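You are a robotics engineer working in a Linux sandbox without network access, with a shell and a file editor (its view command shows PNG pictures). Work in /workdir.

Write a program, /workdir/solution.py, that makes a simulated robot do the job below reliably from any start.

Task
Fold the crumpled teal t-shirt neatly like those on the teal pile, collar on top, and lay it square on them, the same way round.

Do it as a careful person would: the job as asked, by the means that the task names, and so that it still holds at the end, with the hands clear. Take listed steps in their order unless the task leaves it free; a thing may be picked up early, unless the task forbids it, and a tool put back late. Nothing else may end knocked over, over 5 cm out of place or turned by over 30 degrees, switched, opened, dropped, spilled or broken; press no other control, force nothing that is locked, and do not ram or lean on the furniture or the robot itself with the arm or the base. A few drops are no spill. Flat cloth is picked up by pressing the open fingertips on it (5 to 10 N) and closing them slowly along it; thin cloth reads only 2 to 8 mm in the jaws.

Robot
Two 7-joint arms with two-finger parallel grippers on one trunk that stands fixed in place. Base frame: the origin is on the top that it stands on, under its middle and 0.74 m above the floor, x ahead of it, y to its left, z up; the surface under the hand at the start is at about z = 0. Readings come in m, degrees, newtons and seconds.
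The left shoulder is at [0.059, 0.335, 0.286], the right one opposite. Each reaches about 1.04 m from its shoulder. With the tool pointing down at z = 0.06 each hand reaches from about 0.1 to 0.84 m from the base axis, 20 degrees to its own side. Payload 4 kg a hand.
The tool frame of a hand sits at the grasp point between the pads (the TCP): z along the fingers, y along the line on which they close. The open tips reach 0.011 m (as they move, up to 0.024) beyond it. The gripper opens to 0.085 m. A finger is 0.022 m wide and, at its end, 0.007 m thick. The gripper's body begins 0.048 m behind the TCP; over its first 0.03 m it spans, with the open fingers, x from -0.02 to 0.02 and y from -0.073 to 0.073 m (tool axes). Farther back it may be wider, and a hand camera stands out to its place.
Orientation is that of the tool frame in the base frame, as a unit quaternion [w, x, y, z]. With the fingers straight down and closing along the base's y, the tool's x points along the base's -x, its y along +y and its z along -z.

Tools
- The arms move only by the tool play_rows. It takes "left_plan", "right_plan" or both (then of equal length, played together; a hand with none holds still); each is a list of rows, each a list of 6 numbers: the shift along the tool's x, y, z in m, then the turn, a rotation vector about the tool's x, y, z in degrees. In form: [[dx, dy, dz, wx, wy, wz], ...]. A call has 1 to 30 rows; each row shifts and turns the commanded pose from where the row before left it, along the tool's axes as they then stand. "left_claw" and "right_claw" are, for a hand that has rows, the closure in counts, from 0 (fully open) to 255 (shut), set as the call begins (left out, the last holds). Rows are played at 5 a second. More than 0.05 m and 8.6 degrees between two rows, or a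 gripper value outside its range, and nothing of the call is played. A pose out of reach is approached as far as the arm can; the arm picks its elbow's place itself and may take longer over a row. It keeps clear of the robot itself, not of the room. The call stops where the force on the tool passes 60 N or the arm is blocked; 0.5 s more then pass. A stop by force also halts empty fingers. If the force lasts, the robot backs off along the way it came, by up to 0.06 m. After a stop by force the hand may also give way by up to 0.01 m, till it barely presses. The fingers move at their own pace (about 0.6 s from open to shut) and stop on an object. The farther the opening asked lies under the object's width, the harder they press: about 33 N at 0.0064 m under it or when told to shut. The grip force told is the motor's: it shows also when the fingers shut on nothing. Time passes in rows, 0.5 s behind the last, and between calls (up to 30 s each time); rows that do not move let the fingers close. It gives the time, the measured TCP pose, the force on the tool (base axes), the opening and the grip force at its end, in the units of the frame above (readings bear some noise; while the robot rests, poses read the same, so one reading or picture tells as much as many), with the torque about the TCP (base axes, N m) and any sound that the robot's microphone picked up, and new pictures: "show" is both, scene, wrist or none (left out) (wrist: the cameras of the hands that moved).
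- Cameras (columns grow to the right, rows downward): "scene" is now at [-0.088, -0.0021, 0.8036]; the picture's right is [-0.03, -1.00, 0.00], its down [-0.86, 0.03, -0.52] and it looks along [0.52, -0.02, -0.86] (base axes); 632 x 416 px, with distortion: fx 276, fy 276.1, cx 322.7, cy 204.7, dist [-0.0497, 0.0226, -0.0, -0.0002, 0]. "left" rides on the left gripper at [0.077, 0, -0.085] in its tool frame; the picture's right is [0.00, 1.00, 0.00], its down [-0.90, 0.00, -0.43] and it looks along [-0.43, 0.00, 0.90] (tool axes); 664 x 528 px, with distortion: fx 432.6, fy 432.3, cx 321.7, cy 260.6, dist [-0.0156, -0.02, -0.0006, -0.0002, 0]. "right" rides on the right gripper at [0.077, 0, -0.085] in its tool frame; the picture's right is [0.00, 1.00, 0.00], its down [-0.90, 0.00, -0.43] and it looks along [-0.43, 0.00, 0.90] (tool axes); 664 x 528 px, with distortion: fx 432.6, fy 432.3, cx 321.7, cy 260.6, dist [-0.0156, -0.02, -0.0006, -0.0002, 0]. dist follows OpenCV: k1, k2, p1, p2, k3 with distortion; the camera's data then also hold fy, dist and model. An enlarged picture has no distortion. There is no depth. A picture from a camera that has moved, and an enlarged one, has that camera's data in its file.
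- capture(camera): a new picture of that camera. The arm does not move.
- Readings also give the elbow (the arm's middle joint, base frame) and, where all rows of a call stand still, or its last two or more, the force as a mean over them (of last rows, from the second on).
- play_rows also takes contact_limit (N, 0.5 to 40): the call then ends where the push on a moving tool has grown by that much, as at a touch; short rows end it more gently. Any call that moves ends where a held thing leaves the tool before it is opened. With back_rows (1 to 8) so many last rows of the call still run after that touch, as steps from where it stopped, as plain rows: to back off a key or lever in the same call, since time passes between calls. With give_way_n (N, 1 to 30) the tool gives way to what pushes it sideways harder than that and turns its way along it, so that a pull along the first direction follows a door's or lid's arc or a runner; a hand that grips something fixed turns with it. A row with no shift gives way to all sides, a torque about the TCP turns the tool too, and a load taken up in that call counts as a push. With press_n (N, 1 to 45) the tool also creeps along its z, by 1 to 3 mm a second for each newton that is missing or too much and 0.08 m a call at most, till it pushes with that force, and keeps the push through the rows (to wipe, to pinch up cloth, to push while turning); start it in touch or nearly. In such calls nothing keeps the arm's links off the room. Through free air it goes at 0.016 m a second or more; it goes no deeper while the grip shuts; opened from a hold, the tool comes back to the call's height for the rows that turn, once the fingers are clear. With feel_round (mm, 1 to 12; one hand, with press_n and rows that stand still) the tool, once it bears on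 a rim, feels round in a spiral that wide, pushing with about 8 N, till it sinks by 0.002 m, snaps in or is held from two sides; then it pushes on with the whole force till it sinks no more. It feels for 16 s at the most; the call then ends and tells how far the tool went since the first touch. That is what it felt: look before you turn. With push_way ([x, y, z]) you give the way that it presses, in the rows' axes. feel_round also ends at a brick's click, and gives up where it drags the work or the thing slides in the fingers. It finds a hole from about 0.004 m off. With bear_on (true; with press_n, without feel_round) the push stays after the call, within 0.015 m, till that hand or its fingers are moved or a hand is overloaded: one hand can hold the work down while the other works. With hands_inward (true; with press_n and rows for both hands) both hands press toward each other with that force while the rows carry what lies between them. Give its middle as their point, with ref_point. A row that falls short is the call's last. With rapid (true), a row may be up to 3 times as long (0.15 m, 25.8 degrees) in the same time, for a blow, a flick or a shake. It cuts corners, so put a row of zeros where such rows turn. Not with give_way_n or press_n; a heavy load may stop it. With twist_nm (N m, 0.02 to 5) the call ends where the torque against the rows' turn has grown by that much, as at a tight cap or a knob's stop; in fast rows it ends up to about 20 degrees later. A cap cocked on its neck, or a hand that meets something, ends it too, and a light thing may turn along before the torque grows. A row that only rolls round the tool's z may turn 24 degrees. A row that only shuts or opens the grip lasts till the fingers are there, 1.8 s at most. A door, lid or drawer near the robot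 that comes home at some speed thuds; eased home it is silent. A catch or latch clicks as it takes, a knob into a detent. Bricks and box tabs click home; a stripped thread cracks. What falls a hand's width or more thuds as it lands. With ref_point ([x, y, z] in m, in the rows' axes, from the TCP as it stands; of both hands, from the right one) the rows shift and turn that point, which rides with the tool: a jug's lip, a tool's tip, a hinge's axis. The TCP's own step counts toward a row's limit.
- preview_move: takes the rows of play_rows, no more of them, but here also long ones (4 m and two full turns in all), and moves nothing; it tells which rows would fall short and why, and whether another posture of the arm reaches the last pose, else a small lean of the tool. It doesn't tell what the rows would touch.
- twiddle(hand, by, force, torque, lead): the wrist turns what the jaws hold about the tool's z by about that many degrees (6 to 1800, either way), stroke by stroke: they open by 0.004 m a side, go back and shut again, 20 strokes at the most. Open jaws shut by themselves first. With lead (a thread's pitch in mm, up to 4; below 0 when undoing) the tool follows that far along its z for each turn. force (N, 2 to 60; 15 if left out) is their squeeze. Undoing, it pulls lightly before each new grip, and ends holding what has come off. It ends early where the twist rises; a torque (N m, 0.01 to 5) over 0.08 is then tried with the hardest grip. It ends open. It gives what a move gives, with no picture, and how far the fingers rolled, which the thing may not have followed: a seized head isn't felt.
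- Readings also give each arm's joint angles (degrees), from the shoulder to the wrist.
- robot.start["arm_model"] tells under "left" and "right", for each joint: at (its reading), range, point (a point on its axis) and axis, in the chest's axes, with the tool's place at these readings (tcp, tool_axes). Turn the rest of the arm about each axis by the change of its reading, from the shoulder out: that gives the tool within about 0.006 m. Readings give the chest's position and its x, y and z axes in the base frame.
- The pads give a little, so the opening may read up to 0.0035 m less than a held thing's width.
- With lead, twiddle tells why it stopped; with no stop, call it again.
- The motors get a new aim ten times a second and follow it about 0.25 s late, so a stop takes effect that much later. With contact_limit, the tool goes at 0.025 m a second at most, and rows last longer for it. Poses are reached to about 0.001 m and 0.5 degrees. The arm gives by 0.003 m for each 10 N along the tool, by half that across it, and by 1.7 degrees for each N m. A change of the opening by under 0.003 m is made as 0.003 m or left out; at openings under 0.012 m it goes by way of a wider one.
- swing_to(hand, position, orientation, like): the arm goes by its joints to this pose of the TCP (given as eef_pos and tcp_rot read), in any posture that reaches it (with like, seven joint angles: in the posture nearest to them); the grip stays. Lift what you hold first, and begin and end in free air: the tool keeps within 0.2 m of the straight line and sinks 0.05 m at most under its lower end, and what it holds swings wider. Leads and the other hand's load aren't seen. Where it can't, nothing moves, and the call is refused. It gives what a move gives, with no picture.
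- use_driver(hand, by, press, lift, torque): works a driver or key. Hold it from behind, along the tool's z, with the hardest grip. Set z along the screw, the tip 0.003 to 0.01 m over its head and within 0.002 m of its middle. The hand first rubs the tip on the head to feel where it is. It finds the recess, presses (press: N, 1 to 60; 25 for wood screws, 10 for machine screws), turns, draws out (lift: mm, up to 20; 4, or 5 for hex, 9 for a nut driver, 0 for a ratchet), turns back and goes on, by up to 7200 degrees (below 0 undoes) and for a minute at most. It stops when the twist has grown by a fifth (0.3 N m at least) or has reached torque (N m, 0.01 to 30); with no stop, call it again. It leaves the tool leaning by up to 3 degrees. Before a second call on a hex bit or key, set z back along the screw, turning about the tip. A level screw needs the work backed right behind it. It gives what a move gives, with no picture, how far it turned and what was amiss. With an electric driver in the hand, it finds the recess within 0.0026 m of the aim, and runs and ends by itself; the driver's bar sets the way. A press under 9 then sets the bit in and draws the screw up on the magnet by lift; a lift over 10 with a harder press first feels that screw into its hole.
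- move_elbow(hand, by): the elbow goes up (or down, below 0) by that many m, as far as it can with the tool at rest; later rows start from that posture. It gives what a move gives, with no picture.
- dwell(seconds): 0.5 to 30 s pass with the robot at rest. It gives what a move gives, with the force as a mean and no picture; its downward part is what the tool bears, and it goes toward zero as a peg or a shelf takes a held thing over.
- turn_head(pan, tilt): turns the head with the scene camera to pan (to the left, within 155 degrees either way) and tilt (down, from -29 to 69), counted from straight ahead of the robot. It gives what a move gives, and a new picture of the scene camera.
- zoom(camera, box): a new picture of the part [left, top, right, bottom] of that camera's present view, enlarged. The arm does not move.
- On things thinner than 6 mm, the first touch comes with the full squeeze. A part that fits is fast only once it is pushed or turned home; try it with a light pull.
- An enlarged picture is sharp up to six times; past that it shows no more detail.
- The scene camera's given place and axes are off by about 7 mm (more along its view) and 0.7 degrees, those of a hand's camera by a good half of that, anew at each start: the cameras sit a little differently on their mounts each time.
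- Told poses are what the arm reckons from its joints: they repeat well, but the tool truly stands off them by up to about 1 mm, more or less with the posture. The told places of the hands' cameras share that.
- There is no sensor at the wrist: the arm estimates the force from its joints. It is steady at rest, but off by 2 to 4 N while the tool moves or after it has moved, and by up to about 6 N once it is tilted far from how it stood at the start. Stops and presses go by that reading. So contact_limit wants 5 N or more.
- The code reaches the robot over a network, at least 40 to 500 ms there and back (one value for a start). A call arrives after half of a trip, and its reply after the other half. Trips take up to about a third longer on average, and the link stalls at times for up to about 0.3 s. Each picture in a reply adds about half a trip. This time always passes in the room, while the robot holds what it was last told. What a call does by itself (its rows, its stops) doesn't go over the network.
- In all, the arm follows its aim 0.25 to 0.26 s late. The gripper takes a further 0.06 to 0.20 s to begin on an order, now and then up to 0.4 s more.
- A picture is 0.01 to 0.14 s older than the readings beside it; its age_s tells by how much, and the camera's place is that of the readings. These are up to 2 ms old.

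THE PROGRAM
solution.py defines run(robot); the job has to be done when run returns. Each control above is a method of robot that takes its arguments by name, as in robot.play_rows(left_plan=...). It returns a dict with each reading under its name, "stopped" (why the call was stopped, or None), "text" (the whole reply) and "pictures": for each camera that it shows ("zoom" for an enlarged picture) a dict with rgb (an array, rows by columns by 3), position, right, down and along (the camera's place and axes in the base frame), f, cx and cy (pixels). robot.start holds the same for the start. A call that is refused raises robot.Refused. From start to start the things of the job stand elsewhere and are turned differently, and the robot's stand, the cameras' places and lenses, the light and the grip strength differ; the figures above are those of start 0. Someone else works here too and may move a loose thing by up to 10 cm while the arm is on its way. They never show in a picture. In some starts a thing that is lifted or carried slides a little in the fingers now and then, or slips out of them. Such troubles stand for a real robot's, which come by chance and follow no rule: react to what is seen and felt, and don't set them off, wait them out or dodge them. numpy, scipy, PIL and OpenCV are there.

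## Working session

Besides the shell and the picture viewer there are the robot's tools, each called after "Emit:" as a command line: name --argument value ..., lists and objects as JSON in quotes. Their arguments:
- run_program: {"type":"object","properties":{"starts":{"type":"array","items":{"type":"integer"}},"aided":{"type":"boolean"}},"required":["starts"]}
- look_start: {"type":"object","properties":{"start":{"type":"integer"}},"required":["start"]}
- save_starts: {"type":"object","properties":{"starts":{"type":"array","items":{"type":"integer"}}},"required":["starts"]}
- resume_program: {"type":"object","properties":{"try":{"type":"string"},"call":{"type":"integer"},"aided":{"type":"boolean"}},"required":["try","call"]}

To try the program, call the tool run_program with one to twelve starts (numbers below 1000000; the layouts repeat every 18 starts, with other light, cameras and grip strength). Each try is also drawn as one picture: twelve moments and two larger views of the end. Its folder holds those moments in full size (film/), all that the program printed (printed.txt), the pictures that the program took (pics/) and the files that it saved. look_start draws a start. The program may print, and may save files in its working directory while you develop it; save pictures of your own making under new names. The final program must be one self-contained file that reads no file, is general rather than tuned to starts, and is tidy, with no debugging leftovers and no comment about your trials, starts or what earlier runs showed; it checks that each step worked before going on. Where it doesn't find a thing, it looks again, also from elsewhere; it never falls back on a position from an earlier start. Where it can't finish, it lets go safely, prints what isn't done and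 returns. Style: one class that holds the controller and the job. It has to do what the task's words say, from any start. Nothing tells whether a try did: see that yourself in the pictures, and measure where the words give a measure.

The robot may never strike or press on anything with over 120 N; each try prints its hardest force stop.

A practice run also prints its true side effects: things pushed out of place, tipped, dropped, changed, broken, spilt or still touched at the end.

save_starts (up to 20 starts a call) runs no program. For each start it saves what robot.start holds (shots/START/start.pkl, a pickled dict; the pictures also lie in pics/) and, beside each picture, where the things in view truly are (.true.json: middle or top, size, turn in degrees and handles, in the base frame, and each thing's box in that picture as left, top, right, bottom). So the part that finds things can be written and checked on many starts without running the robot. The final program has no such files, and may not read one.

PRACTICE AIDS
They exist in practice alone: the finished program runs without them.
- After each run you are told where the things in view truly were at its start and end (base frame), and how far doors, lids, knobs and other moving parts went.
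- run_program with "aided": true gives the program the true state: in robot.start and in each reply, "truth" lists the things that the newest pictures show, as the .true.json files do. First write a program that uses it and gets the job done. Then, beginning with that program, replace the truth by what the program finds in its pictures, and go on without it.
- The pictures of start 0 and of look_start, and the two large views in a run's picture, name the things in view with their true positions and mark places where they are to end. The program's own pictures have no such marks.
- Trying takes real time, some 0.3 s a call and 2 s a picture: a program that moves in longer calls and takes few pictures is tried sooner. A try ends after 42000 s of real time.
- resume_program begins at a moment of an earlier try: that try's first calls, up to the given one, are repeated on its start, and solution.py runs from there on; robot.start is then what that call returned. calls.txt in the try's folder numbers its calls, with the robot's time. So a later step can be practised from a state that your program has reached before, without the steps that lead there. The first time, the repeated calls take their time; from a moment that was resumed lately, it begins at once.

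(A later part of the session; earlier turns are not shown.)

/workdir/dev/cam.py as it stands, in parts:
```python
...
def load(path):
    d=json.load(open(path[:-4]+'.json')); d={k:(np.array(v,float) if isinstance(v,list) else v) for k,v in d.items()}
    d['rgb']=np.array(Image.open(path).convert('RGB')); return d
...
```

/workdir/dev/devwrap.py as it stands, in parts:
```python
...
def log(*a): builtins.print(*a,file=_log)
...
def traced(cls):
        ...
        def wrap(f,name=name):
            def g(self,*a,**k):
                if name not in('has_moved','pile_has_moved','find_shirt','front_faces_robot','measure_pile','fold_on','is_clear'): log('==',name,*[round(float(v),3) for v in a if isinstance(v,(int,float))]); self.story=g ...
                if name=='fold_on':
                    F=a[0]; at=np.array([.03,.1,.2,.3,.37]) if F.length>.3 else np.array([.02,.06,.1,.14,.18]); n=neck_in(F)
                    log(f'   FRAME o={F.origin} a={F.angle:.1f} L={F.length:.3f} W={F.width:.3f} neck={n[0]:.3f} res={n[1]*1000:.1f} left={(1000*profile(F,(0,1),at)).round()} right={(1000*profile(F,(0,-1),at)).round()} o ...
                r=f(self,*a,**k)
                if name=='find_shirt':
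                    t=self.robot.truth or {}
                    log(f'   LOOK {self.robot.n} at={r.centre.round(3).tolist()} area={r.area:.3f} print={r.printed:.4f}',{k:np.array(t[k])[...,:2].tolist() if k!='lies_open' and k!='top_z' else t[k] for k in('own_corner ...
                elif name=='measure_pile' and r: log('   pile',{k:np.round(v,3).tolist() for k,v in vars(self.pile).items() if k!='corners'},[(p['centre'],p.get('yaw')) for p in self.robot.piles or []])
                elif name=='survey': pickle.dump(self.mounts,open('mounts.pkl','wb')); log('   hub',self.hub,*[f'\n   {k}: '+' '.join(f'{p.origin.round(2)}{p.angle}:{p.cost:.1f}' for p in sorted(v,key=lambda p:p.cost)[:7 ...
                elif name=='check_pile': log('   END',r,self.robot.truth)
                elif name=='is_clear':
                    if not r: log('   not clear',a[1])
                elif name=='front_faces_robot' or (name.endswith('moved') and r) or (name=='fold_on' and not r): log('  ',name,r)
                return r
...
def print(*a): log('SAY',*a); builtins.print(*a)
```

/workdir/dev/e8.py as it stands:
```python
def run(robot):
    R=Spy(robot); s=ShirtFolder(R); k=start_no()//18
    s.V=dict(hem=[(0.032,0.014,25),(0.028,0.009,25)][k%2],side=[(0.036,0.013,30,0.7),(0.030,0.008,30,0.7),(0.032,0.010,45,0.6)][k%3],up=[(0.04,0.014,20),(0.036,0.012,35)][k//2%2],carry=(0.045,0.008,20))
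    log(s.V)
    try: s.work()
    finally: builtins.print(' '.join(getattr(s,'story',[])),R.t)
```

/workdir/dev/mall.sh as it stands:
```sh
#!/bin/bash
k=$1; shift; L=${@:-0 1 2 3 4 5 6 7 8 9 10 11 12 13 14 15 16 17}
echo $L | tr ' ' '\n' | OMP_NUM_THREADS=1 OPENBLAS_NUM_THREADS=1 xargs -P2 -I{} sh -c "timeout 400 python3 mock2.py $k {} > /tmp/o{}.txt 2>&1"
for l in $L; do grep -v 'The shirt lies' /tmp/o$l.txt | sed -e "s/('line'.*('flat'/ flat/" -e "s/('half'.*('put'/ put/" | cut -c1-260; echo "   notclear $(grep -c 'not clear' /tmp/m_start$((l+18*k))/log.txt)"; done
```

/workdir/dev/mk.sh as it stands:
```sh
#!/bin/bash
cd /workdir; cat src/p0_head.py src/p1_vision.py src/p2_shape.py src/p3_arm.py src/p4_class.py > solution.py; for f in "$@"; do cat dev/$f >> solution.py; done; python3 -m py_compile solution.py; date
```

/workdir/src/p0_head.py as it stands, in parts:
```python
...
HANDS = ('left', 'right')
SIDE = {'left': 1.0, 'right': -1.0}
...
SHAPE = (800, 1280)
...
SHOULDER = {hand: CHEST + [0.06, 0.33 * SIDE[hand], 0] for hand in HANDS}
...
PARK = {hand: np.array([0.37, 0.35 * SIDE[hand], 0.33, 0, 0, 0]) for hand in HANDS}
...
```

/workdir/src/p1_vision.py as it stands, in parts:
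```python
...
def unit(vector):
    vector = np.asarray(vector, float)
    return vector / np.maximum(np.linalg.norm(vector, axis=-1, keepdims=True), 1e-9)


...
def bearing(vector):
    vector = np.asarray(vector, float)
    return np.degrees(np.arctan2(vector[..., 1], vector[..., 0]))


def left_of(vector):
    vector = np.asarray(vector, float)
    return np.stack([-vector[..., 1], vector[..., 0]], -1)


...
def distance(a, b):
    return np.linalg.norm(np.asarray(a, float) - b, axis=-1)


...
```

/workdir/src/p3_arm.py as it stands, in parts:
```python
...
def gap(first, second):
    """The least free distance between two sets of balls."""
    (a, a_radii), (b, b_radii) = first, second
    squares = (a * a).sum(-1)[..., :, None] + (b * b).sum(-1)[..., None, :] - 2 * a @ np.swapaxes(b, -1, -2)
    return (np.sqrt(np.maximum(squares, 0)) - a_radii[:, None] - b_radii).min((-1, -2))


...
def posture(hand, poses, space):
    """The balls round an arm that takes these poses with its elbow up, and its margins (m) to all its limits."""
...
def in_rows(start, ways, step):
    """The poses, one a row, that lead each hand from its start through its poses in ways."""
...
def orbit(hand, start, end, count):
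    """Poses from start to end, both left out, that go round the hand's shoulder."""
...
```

```bash
cd /workdir/dev; cat >> devwrap.py <<'E'
_followed=followed; _eased=eased; LAST={}
def followed(hand,poses,*a):
    b,m=_followed(hand,poses,*a); LAST[hand]=(b,m,poses); return b,m
def why():
    out=[]
    for h in HANDS:
        b,m,P=LAST[h]
        for k,n in enumerate('trunk table space joint miss'.split()):
            if m[:,k].min()<0: i=m[:,k].argmin(); out.append(f'{h[0]}.{n}={m[i,k]:.3f}@{i}/{len(P)}{P[i].round(2)}')
    g=gap(LAST['left'][0],LAST['right'][0])-0.004; i=g.argmin()
    if g[i]<0: out.append(f'gap={g[i]:.3f}@{i}/{len(g)}{LAST["left"][2][i].round(2)}{LAST["right"][2][i].round(2)}')
    return ' '.join(out)
def eased(w,g,space):
    r=_eased(w,g,space); LAST['eased']=r,space; return r
_plans=plans
def plans(*a,**k):
    f=_plans(*a,**k)
    if not f and a[2] is not PARK:
        (P,c,m),space=LAST['eased']; j=m.min(1).argmax(); i=m[j].argmin(); N='trunk table space far near bend twist back sway'.split()
        log('   no plan',m[j].round(3),*[f'{h[0]}{P[h][j,i].round(2)} {N[posture(h,P[h][j,i],space)[1].argmin()]}={posture(h,P[h][j,i],space)[1].min():.3f}' for h in HANDS])
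    return f
E
sed -i "s/log('   not clear',a\[1\])/log('   not clear',a[1],why())/" devwrap.py; ./mk.sh devwrap.py e8.py; ./mall.sh 0 1 6 7 15 3 10 >/dev/null; for l in 1 6 7 15 3 10; do echo "#### $l"; grep -E '^==|no plan|not clear 0.0|flat:|hub' /tmp/m_start$l/log.txt | awk '/^==/{n=0} {n++; if(n<6) print}' | head -n 34 | cut -c1-250; done
```

```text
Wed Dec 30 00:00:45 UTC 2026
#### 1
== survey
   hub [ 0.325 -0.023] 
   flat: [0.39 0.15]-105:3.6 [ 0.52 -0.02]-180:3.6 [0.14 0.01]-15:4.2 [0.32 0.18]-90:4.2 [ 0.32 -0.2 ]90:4.3 [ 0.12 -0.01]0:4.3 [0.16 0.01]-30:4.7
== draw_out
== take_far_tip
== spread_by_cuff
   not clear 0.0 r.trunk=-0.020@25/41[ 0.07  0.03  0.06 83.32 -3.2  -9.47]
   not clear 0.0 r.trunk=-0.020@55/71[ 0.07  0.03  0.06 83.32 -3.2  -9.47] r.joint=-0.080@70/71[  0.32  -0.2    0.35 176.16  -0.27  -3.99] gap=-0.022@36/71[   0.39   -0.04    0.07 -130.16    0.      0.  ][ 0.31 -0.08  0.2   9.65 25.21  2.49]
   not clear 0.0 r.trunk=-0.020@46/62[ 0.07  0.03  0.06 83.32 -3.2  -9.47]
   not clear 0.0 r.trunk=-0.020@25/41[ 0.07  0.03  0.06 83.32 -3.2  -9.47]
== let_go
== spread_by_cuff
   not clear 0.0 r.trunk=-0.020@25/41[ 0.07  0.03  0.06 83.04 -3.25 -9.46]
   not clear 0.0 r.trunk=-0.020@57/73[ 0.07  0.03  0.06 83.04 -3.25 -9.46] r.joint=-0.107@72/73[  0.33  -0.2    0.35 175.99  -0.28  -3.99] gap=-0.019@37/73[   0.39   -0.04    0.07 -130.21    0.      0.  ][ 0.31 -0.08  0.2   7.78 25.05  4.66]
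   not clear 0.0 r.trunk=-0.020@46/62[ 0.07  0.03  0.06 83.04 -3.25 -9.46]
   not clear 0.0 r.trunk=-0.020@25/41[ 0.07  0.03  0.06 83.04 -3.25 -9.46]
== let_go
== draw_out
== take_far_tip
== spread_by_cuff
   not clear 0.0 r.trunk=-0.019@25/41[ 0.07  0.03  0.06 82.32 -2.83 -7.48]
   not clear 0.0 r.trunk=-0.019@53/69[ 0.07  0.03  0.06 82.32 -2.83 -7.48] r.joint=-0.087@68/69[  0.32  -0.2    0.35 177.57  -0.17  -4.  ] gap=-0.022@34/69[   0.39   -0.04    0.07 -130.31    0.      0.  ][ 0.32 -0.1   0.2  24.48 20.65 11.26]
   not clear 0.0 r.trunk=-0.019@46/62[ 0.07  0.03  0.06 82.32 -2.83 -7.48]
   not clear 0.0 r.trunk=-0.019@25/41[ 0.07  0.03  0.06 82.32 -2.83 -7.48]
== spread_by_hem
== fold_side 1.0 0.094
   not clear 0.0 r.trunk=-0.017@26/31[  0.31  -0.15   0.01  77.29  27.94 -12.45]
   not clear 0.0 r.trunk=-0.017@40/45[  0.31  -0.15   0.01  77.29  27.94 -12.45]
   not clear 0.0 r.trunk=-0.017@40/45[  0.31  -0.15   0.01  77.29  27.94 -12.45]
   not clear 0.0 r.trunk=-0.017@26/31[  0.31  -0.15   0.01  77.29  27.94 -12.45]
== fold_side -1.0 0.064
== fold_hem
== put_on_pile
== check_pile
#### 6
== survey
   hub [0.325 0.002] 
   flat: [0.18 0.21]-60:6.2 [0.49 0.  ]-180:6.3 [0.29 0.19]-90:6.3 [ 0.29 -0.19]90:6.3 [0.21 0.2 ]-75:6.3 [ 0.1  -0.02]-15:6.3 [ 0.18 -0.21]60:6.5
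== draw_out
== take_far_tip
== spread_by_cuff
== spread_by_hem
   not clear 0.0 r.space=-0.067@38/47[  0.15  -0.19   0.01   5.   -32.87  22.12] r.joint=-0.013@35/47[  0.15  -0.16   0.05   2.5  -16.44   9.06]
   not clear 0.0 l.joint=-0.004@9/34[  0.08   0.14   0.45  72.   -19.97   6.49] r.space=-0.002@9/34[  0.01  -0.13   0.45  60.    -7.5  -12.99] r.joint=-0.037@9/34[  0.01  -0.13   0.45  60.    -7.5  -12.99]
== let_go
== spread_by_hem
   not clear 0.0 r.space=-0.027@38/47[  0.15  -0.19   0.01   5.   -32.87  22.12] r.joint=-0.014@35/47[  0.15  -0.16   0.05   2.5  -16.44   9.06]
   not clear 0.0 l.joint=-0.008@9/34[  0.08   0.14   0.45  72.   -19.97   6.49] r.joint=-0.008@7/34[  0.08  -0.14   0.46  73.33  -3.89 -12.21]
== let_go
== draw_out
== take_far_tip
== spread_by_cuff
== spread_by_hem
   not clear 0.0 l.joint=-0.017@44/50[  0.15   0.2    0.08   4.44 -19.34 -13.75]
== fold_side 1.0 0.093
== fold_side -1.0 0.065
   not clear 0.0 l.trunk=-0.053@28/34[  0.29   0.11   0.01 -92.25  30.33   7.82]
   not clear 0.0 l.trunk=-0.053@42/48[  0.29   0.11   0.01 -92.25  30.33   7.82]
   not clear 0.0 l.trunk=-0.053@42/48[  0.29   0.11   0.01 -92.25  30.33   7.82]
   not clear 0.0 l.trunk=-0.053@40/46[  0.29   0.11   0.01 -92.25  30.33   7.82]
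== let_go
== fold_side -1.0 0.065
   not clear 0.0 l.trunk=-0.053@28/34[  0.29   0.11   0.01 -92.2   30.32   7.84]
   not clear 0.0 l.trunk=-0.053@42/48[  0.29   0.11   0.01 -92.2   30.32   7.84]
   not clear 0.0 l.trunk=-0.053@42/48[  0.29   0.11   0.01 -92.2   30.32   7.84]
   not clear 0.0 l.trunk=-0.053@40/46[  0.29   0.11   0.01 -92.2   30.32   7.84]
== fold_hem
== put_on_pile
== check_pile
#### 7
== survey
   hub [0.325 0.002] 
   flat: [0.35 0.16]-105:6.2 [0.29 0.18]-90:7.1 [ 0.29 -0.19]90:7.3 [0.21 0.2 ]-75:7.7 [ 0.1  -0.02]-15:7.8 [ 0.21 -0.2 ]75:7.9 [0.49 0.  ]-180:8.1
== draw_out
== take_far_tip
== spread_by_cuff
== spread_by_hem
== fold_side 1.0 0.093
   not clear 0.0 r.trunk=-0.030@26/32[  0.26  -0.12   0.01  74.89  27.92 -11.68]
   not clear 0.0 r.trunk=-0.030@40/46[  0.26  -0.12   0.01  74.89  27.92 -11.68]
   not clear 0.0 r.trunk=-0.030@40/46[  0.26  -0.12   0.01  74.89  27.92 -11.68]
   not clear 0.0 r.trunk=-0.030@26/32[  0.26  -0.12   0.01  74.89  27.92 -11.68]
== fold_side -1.0 0.065
   no plan [-0.006  0.017  0.025  0.024  0.045  0.062  0.064  0.067  0.048] l[   0.22    0.2     0.01 -102.44    3.88   17.58] near=0.022 r[  0.05  -0.06   0.01 -61.44  -2.87   5.27] trunk=-0.006
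== let_go
== fold_side -1.0 0.065
   no plan [-0.012  0.014  0.022  0.025  0.046  0.063  0.065  0.068  0.049] l[   0.22    0.2     0.01 -102.1     3.77   17.6 ] near=0.022 r[  0.05  -0.06   0.01 -61.1   -1.45   2.63] trunk=-0.012
== let_go
== fold_side -1.0 0.065
   no plan [-0.012  0.014  0.022  0.025  0.046  0.063  0.065  0.068  0.049] l[   0.22    0.2     0.01 -102.1     3.77   17.6 ] near=0.022 r[  0.05  -0.06   0.01 -61.1   -1.45   2.63] trunk=-0.012
== let_go
== draw_out
== take_far_tip
== spread_by_cuff
== spread_by_hem
   not clear 0.0 r.trunk=-0.015@30/38[ 0.06 -0.16  0.01 51.   26.48 -8.36]
== fold_side 1.0 0.095
   not clear 0.0 gap=-0.014@14/41[ 0.26 -0.    0.16 13.33  7.1   1.8 ][  0.36  -0.     0.16  54.67 -15.07  -8.66]
== fold_side -1.0 0.064
== fold_hem
== put_on_pile
== check_pile
#### 15
== survey
   hub [ 0.35 -0.21] 
   flat: [ 0.12 -0.05]-30:7.5 [ 0.15 -0.1 ]-15:10.2 [0.34 0.01]-90:13.0 [ 0.51 -0.11]-165:13.0 [ 0.28 -0.02]-75:13.5 [ 0.4  -0.02]-105:13.6 [ 0.11 -0.04]-45:14.6
== draw_out
== take_far_tip
== spread_by_cuff
== spread_by_hem
   no plan [ 0.023  0.029  0.024  0.031  0.035  0.025  0.024 -0.004 -0.01   0.015] l[   0.17    0.04    0.05 -105.     21.06   -2.54] trunk=0.024 r[  0.1   -0.23   0.05 -96.   -10.19 -26.99] twist=-0.010
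== let_go
== spread_by_hem
   no plan [ 0.023  0.024  0.025  0.031  0.035  0.027  0.025 -0.009 -0.016  0.005] l[   0.17    0.04    0.05 -105.     21.06   -2.54] trunk=0.024 r[   0.1    -0.23    0.05 -105.    -12.97  -21.37] twist=-0.016
== let_go
== draw_out
== take_far_tip
== spread_by_cuff
== spread_by_hem
   not clear 0.0 r.joint=-0.001@31/41[  0.18  -0.3    0.12   1.   -11.7   17.97]
== fold_side 1.0 0.096
== fold_side -1.0 0.063
== fold_hem
   no plan [-0.021  0.015  0.019  0.021  0.023  0.023  0.023  0.024  0.024] l[   0.46   -0.38    0.02 -188.79   10.94   -7.76] far=-0.021 r[  0.33  -0.42   0.02 141.21   0.     0.  ] twist=0.002
== let_go
== fold_hem
   no plan [-0.021  0.015  0.019  0.022  0.023  0.023  0.023  0.024  0.024] l[   0.46   -0.38    0.02 -188.89   10.93   -7.78] far=-0.021 r[  0.33  -0.42   0.02 141.11   0.     0.  ] twist=0.002
== let_go
== fold_hem
   no plan [-0.021  0.015  0.019  0.022  0.023  0.023  0.023  0.024  0.024] l[   0.46   -0.38    0.02 -188.89   10.93   -7.78] far=-0.021 r[  0.33  -0.42   0.02 141.11   0.     0.  ] twist=0.002
== let_go
== draw_out
== take_far_tip
== spread_by_cuff
#### 3
== survey
   hub [ 0.325 -0.06 ] 
   flat: [0.35 0.13]-105:8.3 [ 0.1  -0.02]-15:8.6 [0.29 0.14]-90:8.9 [ 0.14 -0.21]45:9.7 [ 0.16 -0.24]60:9.8 [ 0.11 -0.04]-30:9.9 [ 0.22 -0.24]75:10.4
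== draw_out
== take_far_tip
== spread_by_cuff
== spread_by_hem
== fold_side 1.0 0.095
== fold_side -1.0 0.064
   not clear 0.0 l.trunk=-0.004@26/32[  0.29  -0.01   0.01 -78.43  29.39   6.02]
   not clear 0.0 l.trunk=-0.004@40/46[  0.29  -0.01   0.01 -78.43  29.39   6.02]
   not clear 0.0 l.trunk=-0.004@40/46[  0.29  -0.01   0.01 -78.43  29.39   6.02]
   not clear 0.0 l.trunk=-0.005@40/46[  0.29  -0.01   0.01 -78.43  29.39   6.02]
== fold_hem
   not clear 0.0 r.joint=-0.000@41/62[  0.3   -0.31   0.03 173.11   2.59 -12.71]
   not clear 0.0 r.joint=-0.000@64/85[  0.3   -0.31   0.03 173.11   2.59 -12.71]
   not clear 0.0 r.joint=-0.001@67/88[  0.3   -0.31   0.03 173.11   2.59 -12.71] gap=-0.038@43/88[ 0.43 -0.29  0.09 11.54  0.6  -2.94][ 0.34 -0.33  0.21 38.74  6.08  9.44]
== put_on_pile
== check_pile
#### 10
== survey
   hub [0.325 0.002] 
   flat: [0.35 0.16]-105:6.1 [ 0.29 -0.19]90:7.3 [0.29 0.19]-90:7.5 [ 0.18 -0.2 ]60:7.6 [0.21 0.2 ]-75:7.7 [ 0.1  -0.02]-15:7.8 [ 0.21 -0.2 ]75:7.9
== draw_out
== take_far_tip
== spread_by_cuff
== spread_by_hem
   not clear 0.0 l.joint=-0.012@16/29[ 0.19  0.15  0.   74.33  3.24 11.55]
   not clear 0.0 l.joint=-0.012@30/43[ 0.19  0.15  0.   74.33  3.24 11.55]
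   not clear 0.0 l.joint=-0.012@30/43[ 0.19  0.15  0.   74.33  3.24 11.55]
== fold_side 1.0 0.092
   not clear 0.0 r.trunk=-0.019@26/33[  0.25  -0.12   0.01  73.8   27.69 -12.21]
   not clear 0.0 r.trunk=-0.019@40/47[  0.25  -0.12   0.01  73.8   27.69 -12.21]
   not clear 0.0 r.trunk=-0.019@40/47[  0.25  -0.12   0.01  73.8   27.69 -12.21]
   not clear 0.0 r.trunk=-0.019@26/33[  0.25  -0.12   0.01  73.8   27.69 -12.21]
== fold_side -1.0 0.064
   no plan [-0.01   0.019  0.025  0.026  0.043  0.06   0.062  0.065  0.046] l[   0.21    0.2     0.01 -100.41    3.25   17.7 ] near=0.024 r[  0.04  -0.06   0.01 -62.41  -2.78   5.32] trunk=-0.010
== let_go
== fold_side -1.0 0.063
   no plan [-0.009  0.013  0.021  0.027  0.044  0.061  0.063  0.066  0.047] l[   0.21    0.2     0.01 -100.4     3.25   17.7 ] near=0.024 r[  0.04  -0.06   0.01 -62.4   -2.78   5.32] trunk=-0.009
== let_go
== fold_side -1.0 0.063
   no plan [-0.009  0.013  0.021  0.027  0.044  0.061  0.063  0.066  0.047] l[   0.21    0.2     0.01 -100.4     3.25   17.7 ] near=0.024 r[  0.04  -0.06   0.01 -62.4   -2.78   5.32] trunk=-0.009
== let_go
== draw_out
== take_far_tip
== spread_by_cuff
   not clear 0.0 r.trunk=-0.031@29/44[ 0.04  0.02  0.1  87.22 -6.36 -3.86] r.joint=-0.022@43/44[  0.33  -0.17   0.35 176.1    0.     0.  ]
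   not clear 0.0 r.trunk=-0.031@60/75[ 0.04  0.02  0.1  87.22 -6.36 -3.86] gap=-0.050@43/75[   0.34   -0.02    0.07 -128.57    0.      0.  ][ 0.25 -0.01  0.17 10.01 -5.54  7.88]
   not clear 0.0 r.trunk=-0.031@48/63[ 0.04  0.02  0.1  87.22 -6.36 -3.86] r.joint=-0.024@62/63[  0.33  -0.17   0.35 176.1    0.     0.  ]
   not clear 0.0 r.trunk=-0.031@27/43[ 0.04  0.02  0.1  87.22 -6.36 -3.86] r.joint=-0.023@42/43[  0.33  -0.17   0.35 176.1    0.     0.  ]
== let_go
== spread_by_cuff
   not clear 0.0 r.trunk=-0.031@29/44[ 0.04  0.02  0.1  87.84 -6.32 -3.93] r.joint=-0.025@43/44[  0.32  -0.17   0.35 176.68   0.     0.  ]
```

```bash
cd /workdir/dev; cat > t_sw.py <<'E'
import pickle,numpy as np
for f in ('p0_head','p1_vision','p2_shape','p3_arm'): exec(open(f'/workdir/src/{f}.py').read())
np.set_printoptions(precision=2,suppress=True,linewidth=200)
S=pickle.load(open('/workdir/shots/0/start.pkl','rb')); ONES=np.ones(SHAPE); rng=np.random.default_rng(0); D=[]
for h in HANDS:
  n=0
  while n<350:
    def rnd(): return np.r_[rng.uniform(.08,.58),SIDE[h]*rng.uniform(-.25,.5),rng.choice([0.02,0.05,rng.uniform(0,.47)]),rng.uniform(-140,140),rng.normal(size=2)*14]
    g=rnd()
    if posture(h,g,ONES)[1].min()<0: continue
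    p0=PARK[h]+[0,0,0,rng.uniform(-100,100),0,0]; mid=g*[1,1,1,1,0,0]+np.r_[rng.normal(size=2)*.08,0,0,0,0]
    if posture(h,mid,ONES)[1].min()<0: continue
    P=in_rows({h:p0},{h:[*orbit(h,p0,mid,6),mid,g]},0.04)[h]; P=np.vstack([p0,P])
    (c,r),m=followed(h,P,ONES,S['arm_model'][h],np.array([-4,0,0,98,0,82,-SIDE[h]*p0[3]])); e=c[-1,13]; w=c[-1,6]
    way=unit(w-SHOULDER[h]); up=unit([0,0,1]-way*way[2]); d=e-SHOULDER[h]; side=np.cross(up,way)
    out=unit(way[:2]); n+=1
    D.append([np.degrees(np.arctan2(d@side,d@up)),d@side,bearing(way)-SIDE[h]*4,way[2],distance(w,SHOULDER[h]),g[4:]@left_of(out),g[4:]@out,g[3]-p0[3],SIDE[h],p0[3]])
D=np.array(D); pickle.dump(D,open('/tmp/sw.pkl','wb'))
sw,off,b,el,r,ll,lo,da,sd,a0=D.T; print('std',sw.std(),np.percentile(abs(sw),[50,90,99]))
for name,F in dict(a=[b,ll],b=[b,ll,da],c=[b,ll,b*el,b*r],d=[b,ll,b*el,b*r,ll*r,da,da*el,da*lo,b*lo]).items():
    F=np.array(F).T; k=np.linalg.lstsq(F,sw,rcond=None)[0]; res=sw-F@k; print(name,np.round(k,3).tolist(),res.std(),np.percentile(abs(res),[50,90,99]))
E
python3 t_sw.py
```

```text
std 14.214056685171709 [ 8.71 23.96 40.13]
a [-0.154, -0.661] 9.429406854215719 [ 6.35 15.32 24.06]
b [-0.132, -0.65, -0.072] 6.731737005777163 [ 3.58 11.22 20.93]
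c [0.136, -0.637, -0.013, -0.58] 8.94894911664358 [ 5.98 14.64 23.87]
d [0.042, -1.227, -0.081, -0.309, 1.262, -0.098, 0.131, 0.001, 0.002] 5.190373410537082 [ 2.78  7.98 18.06]
```

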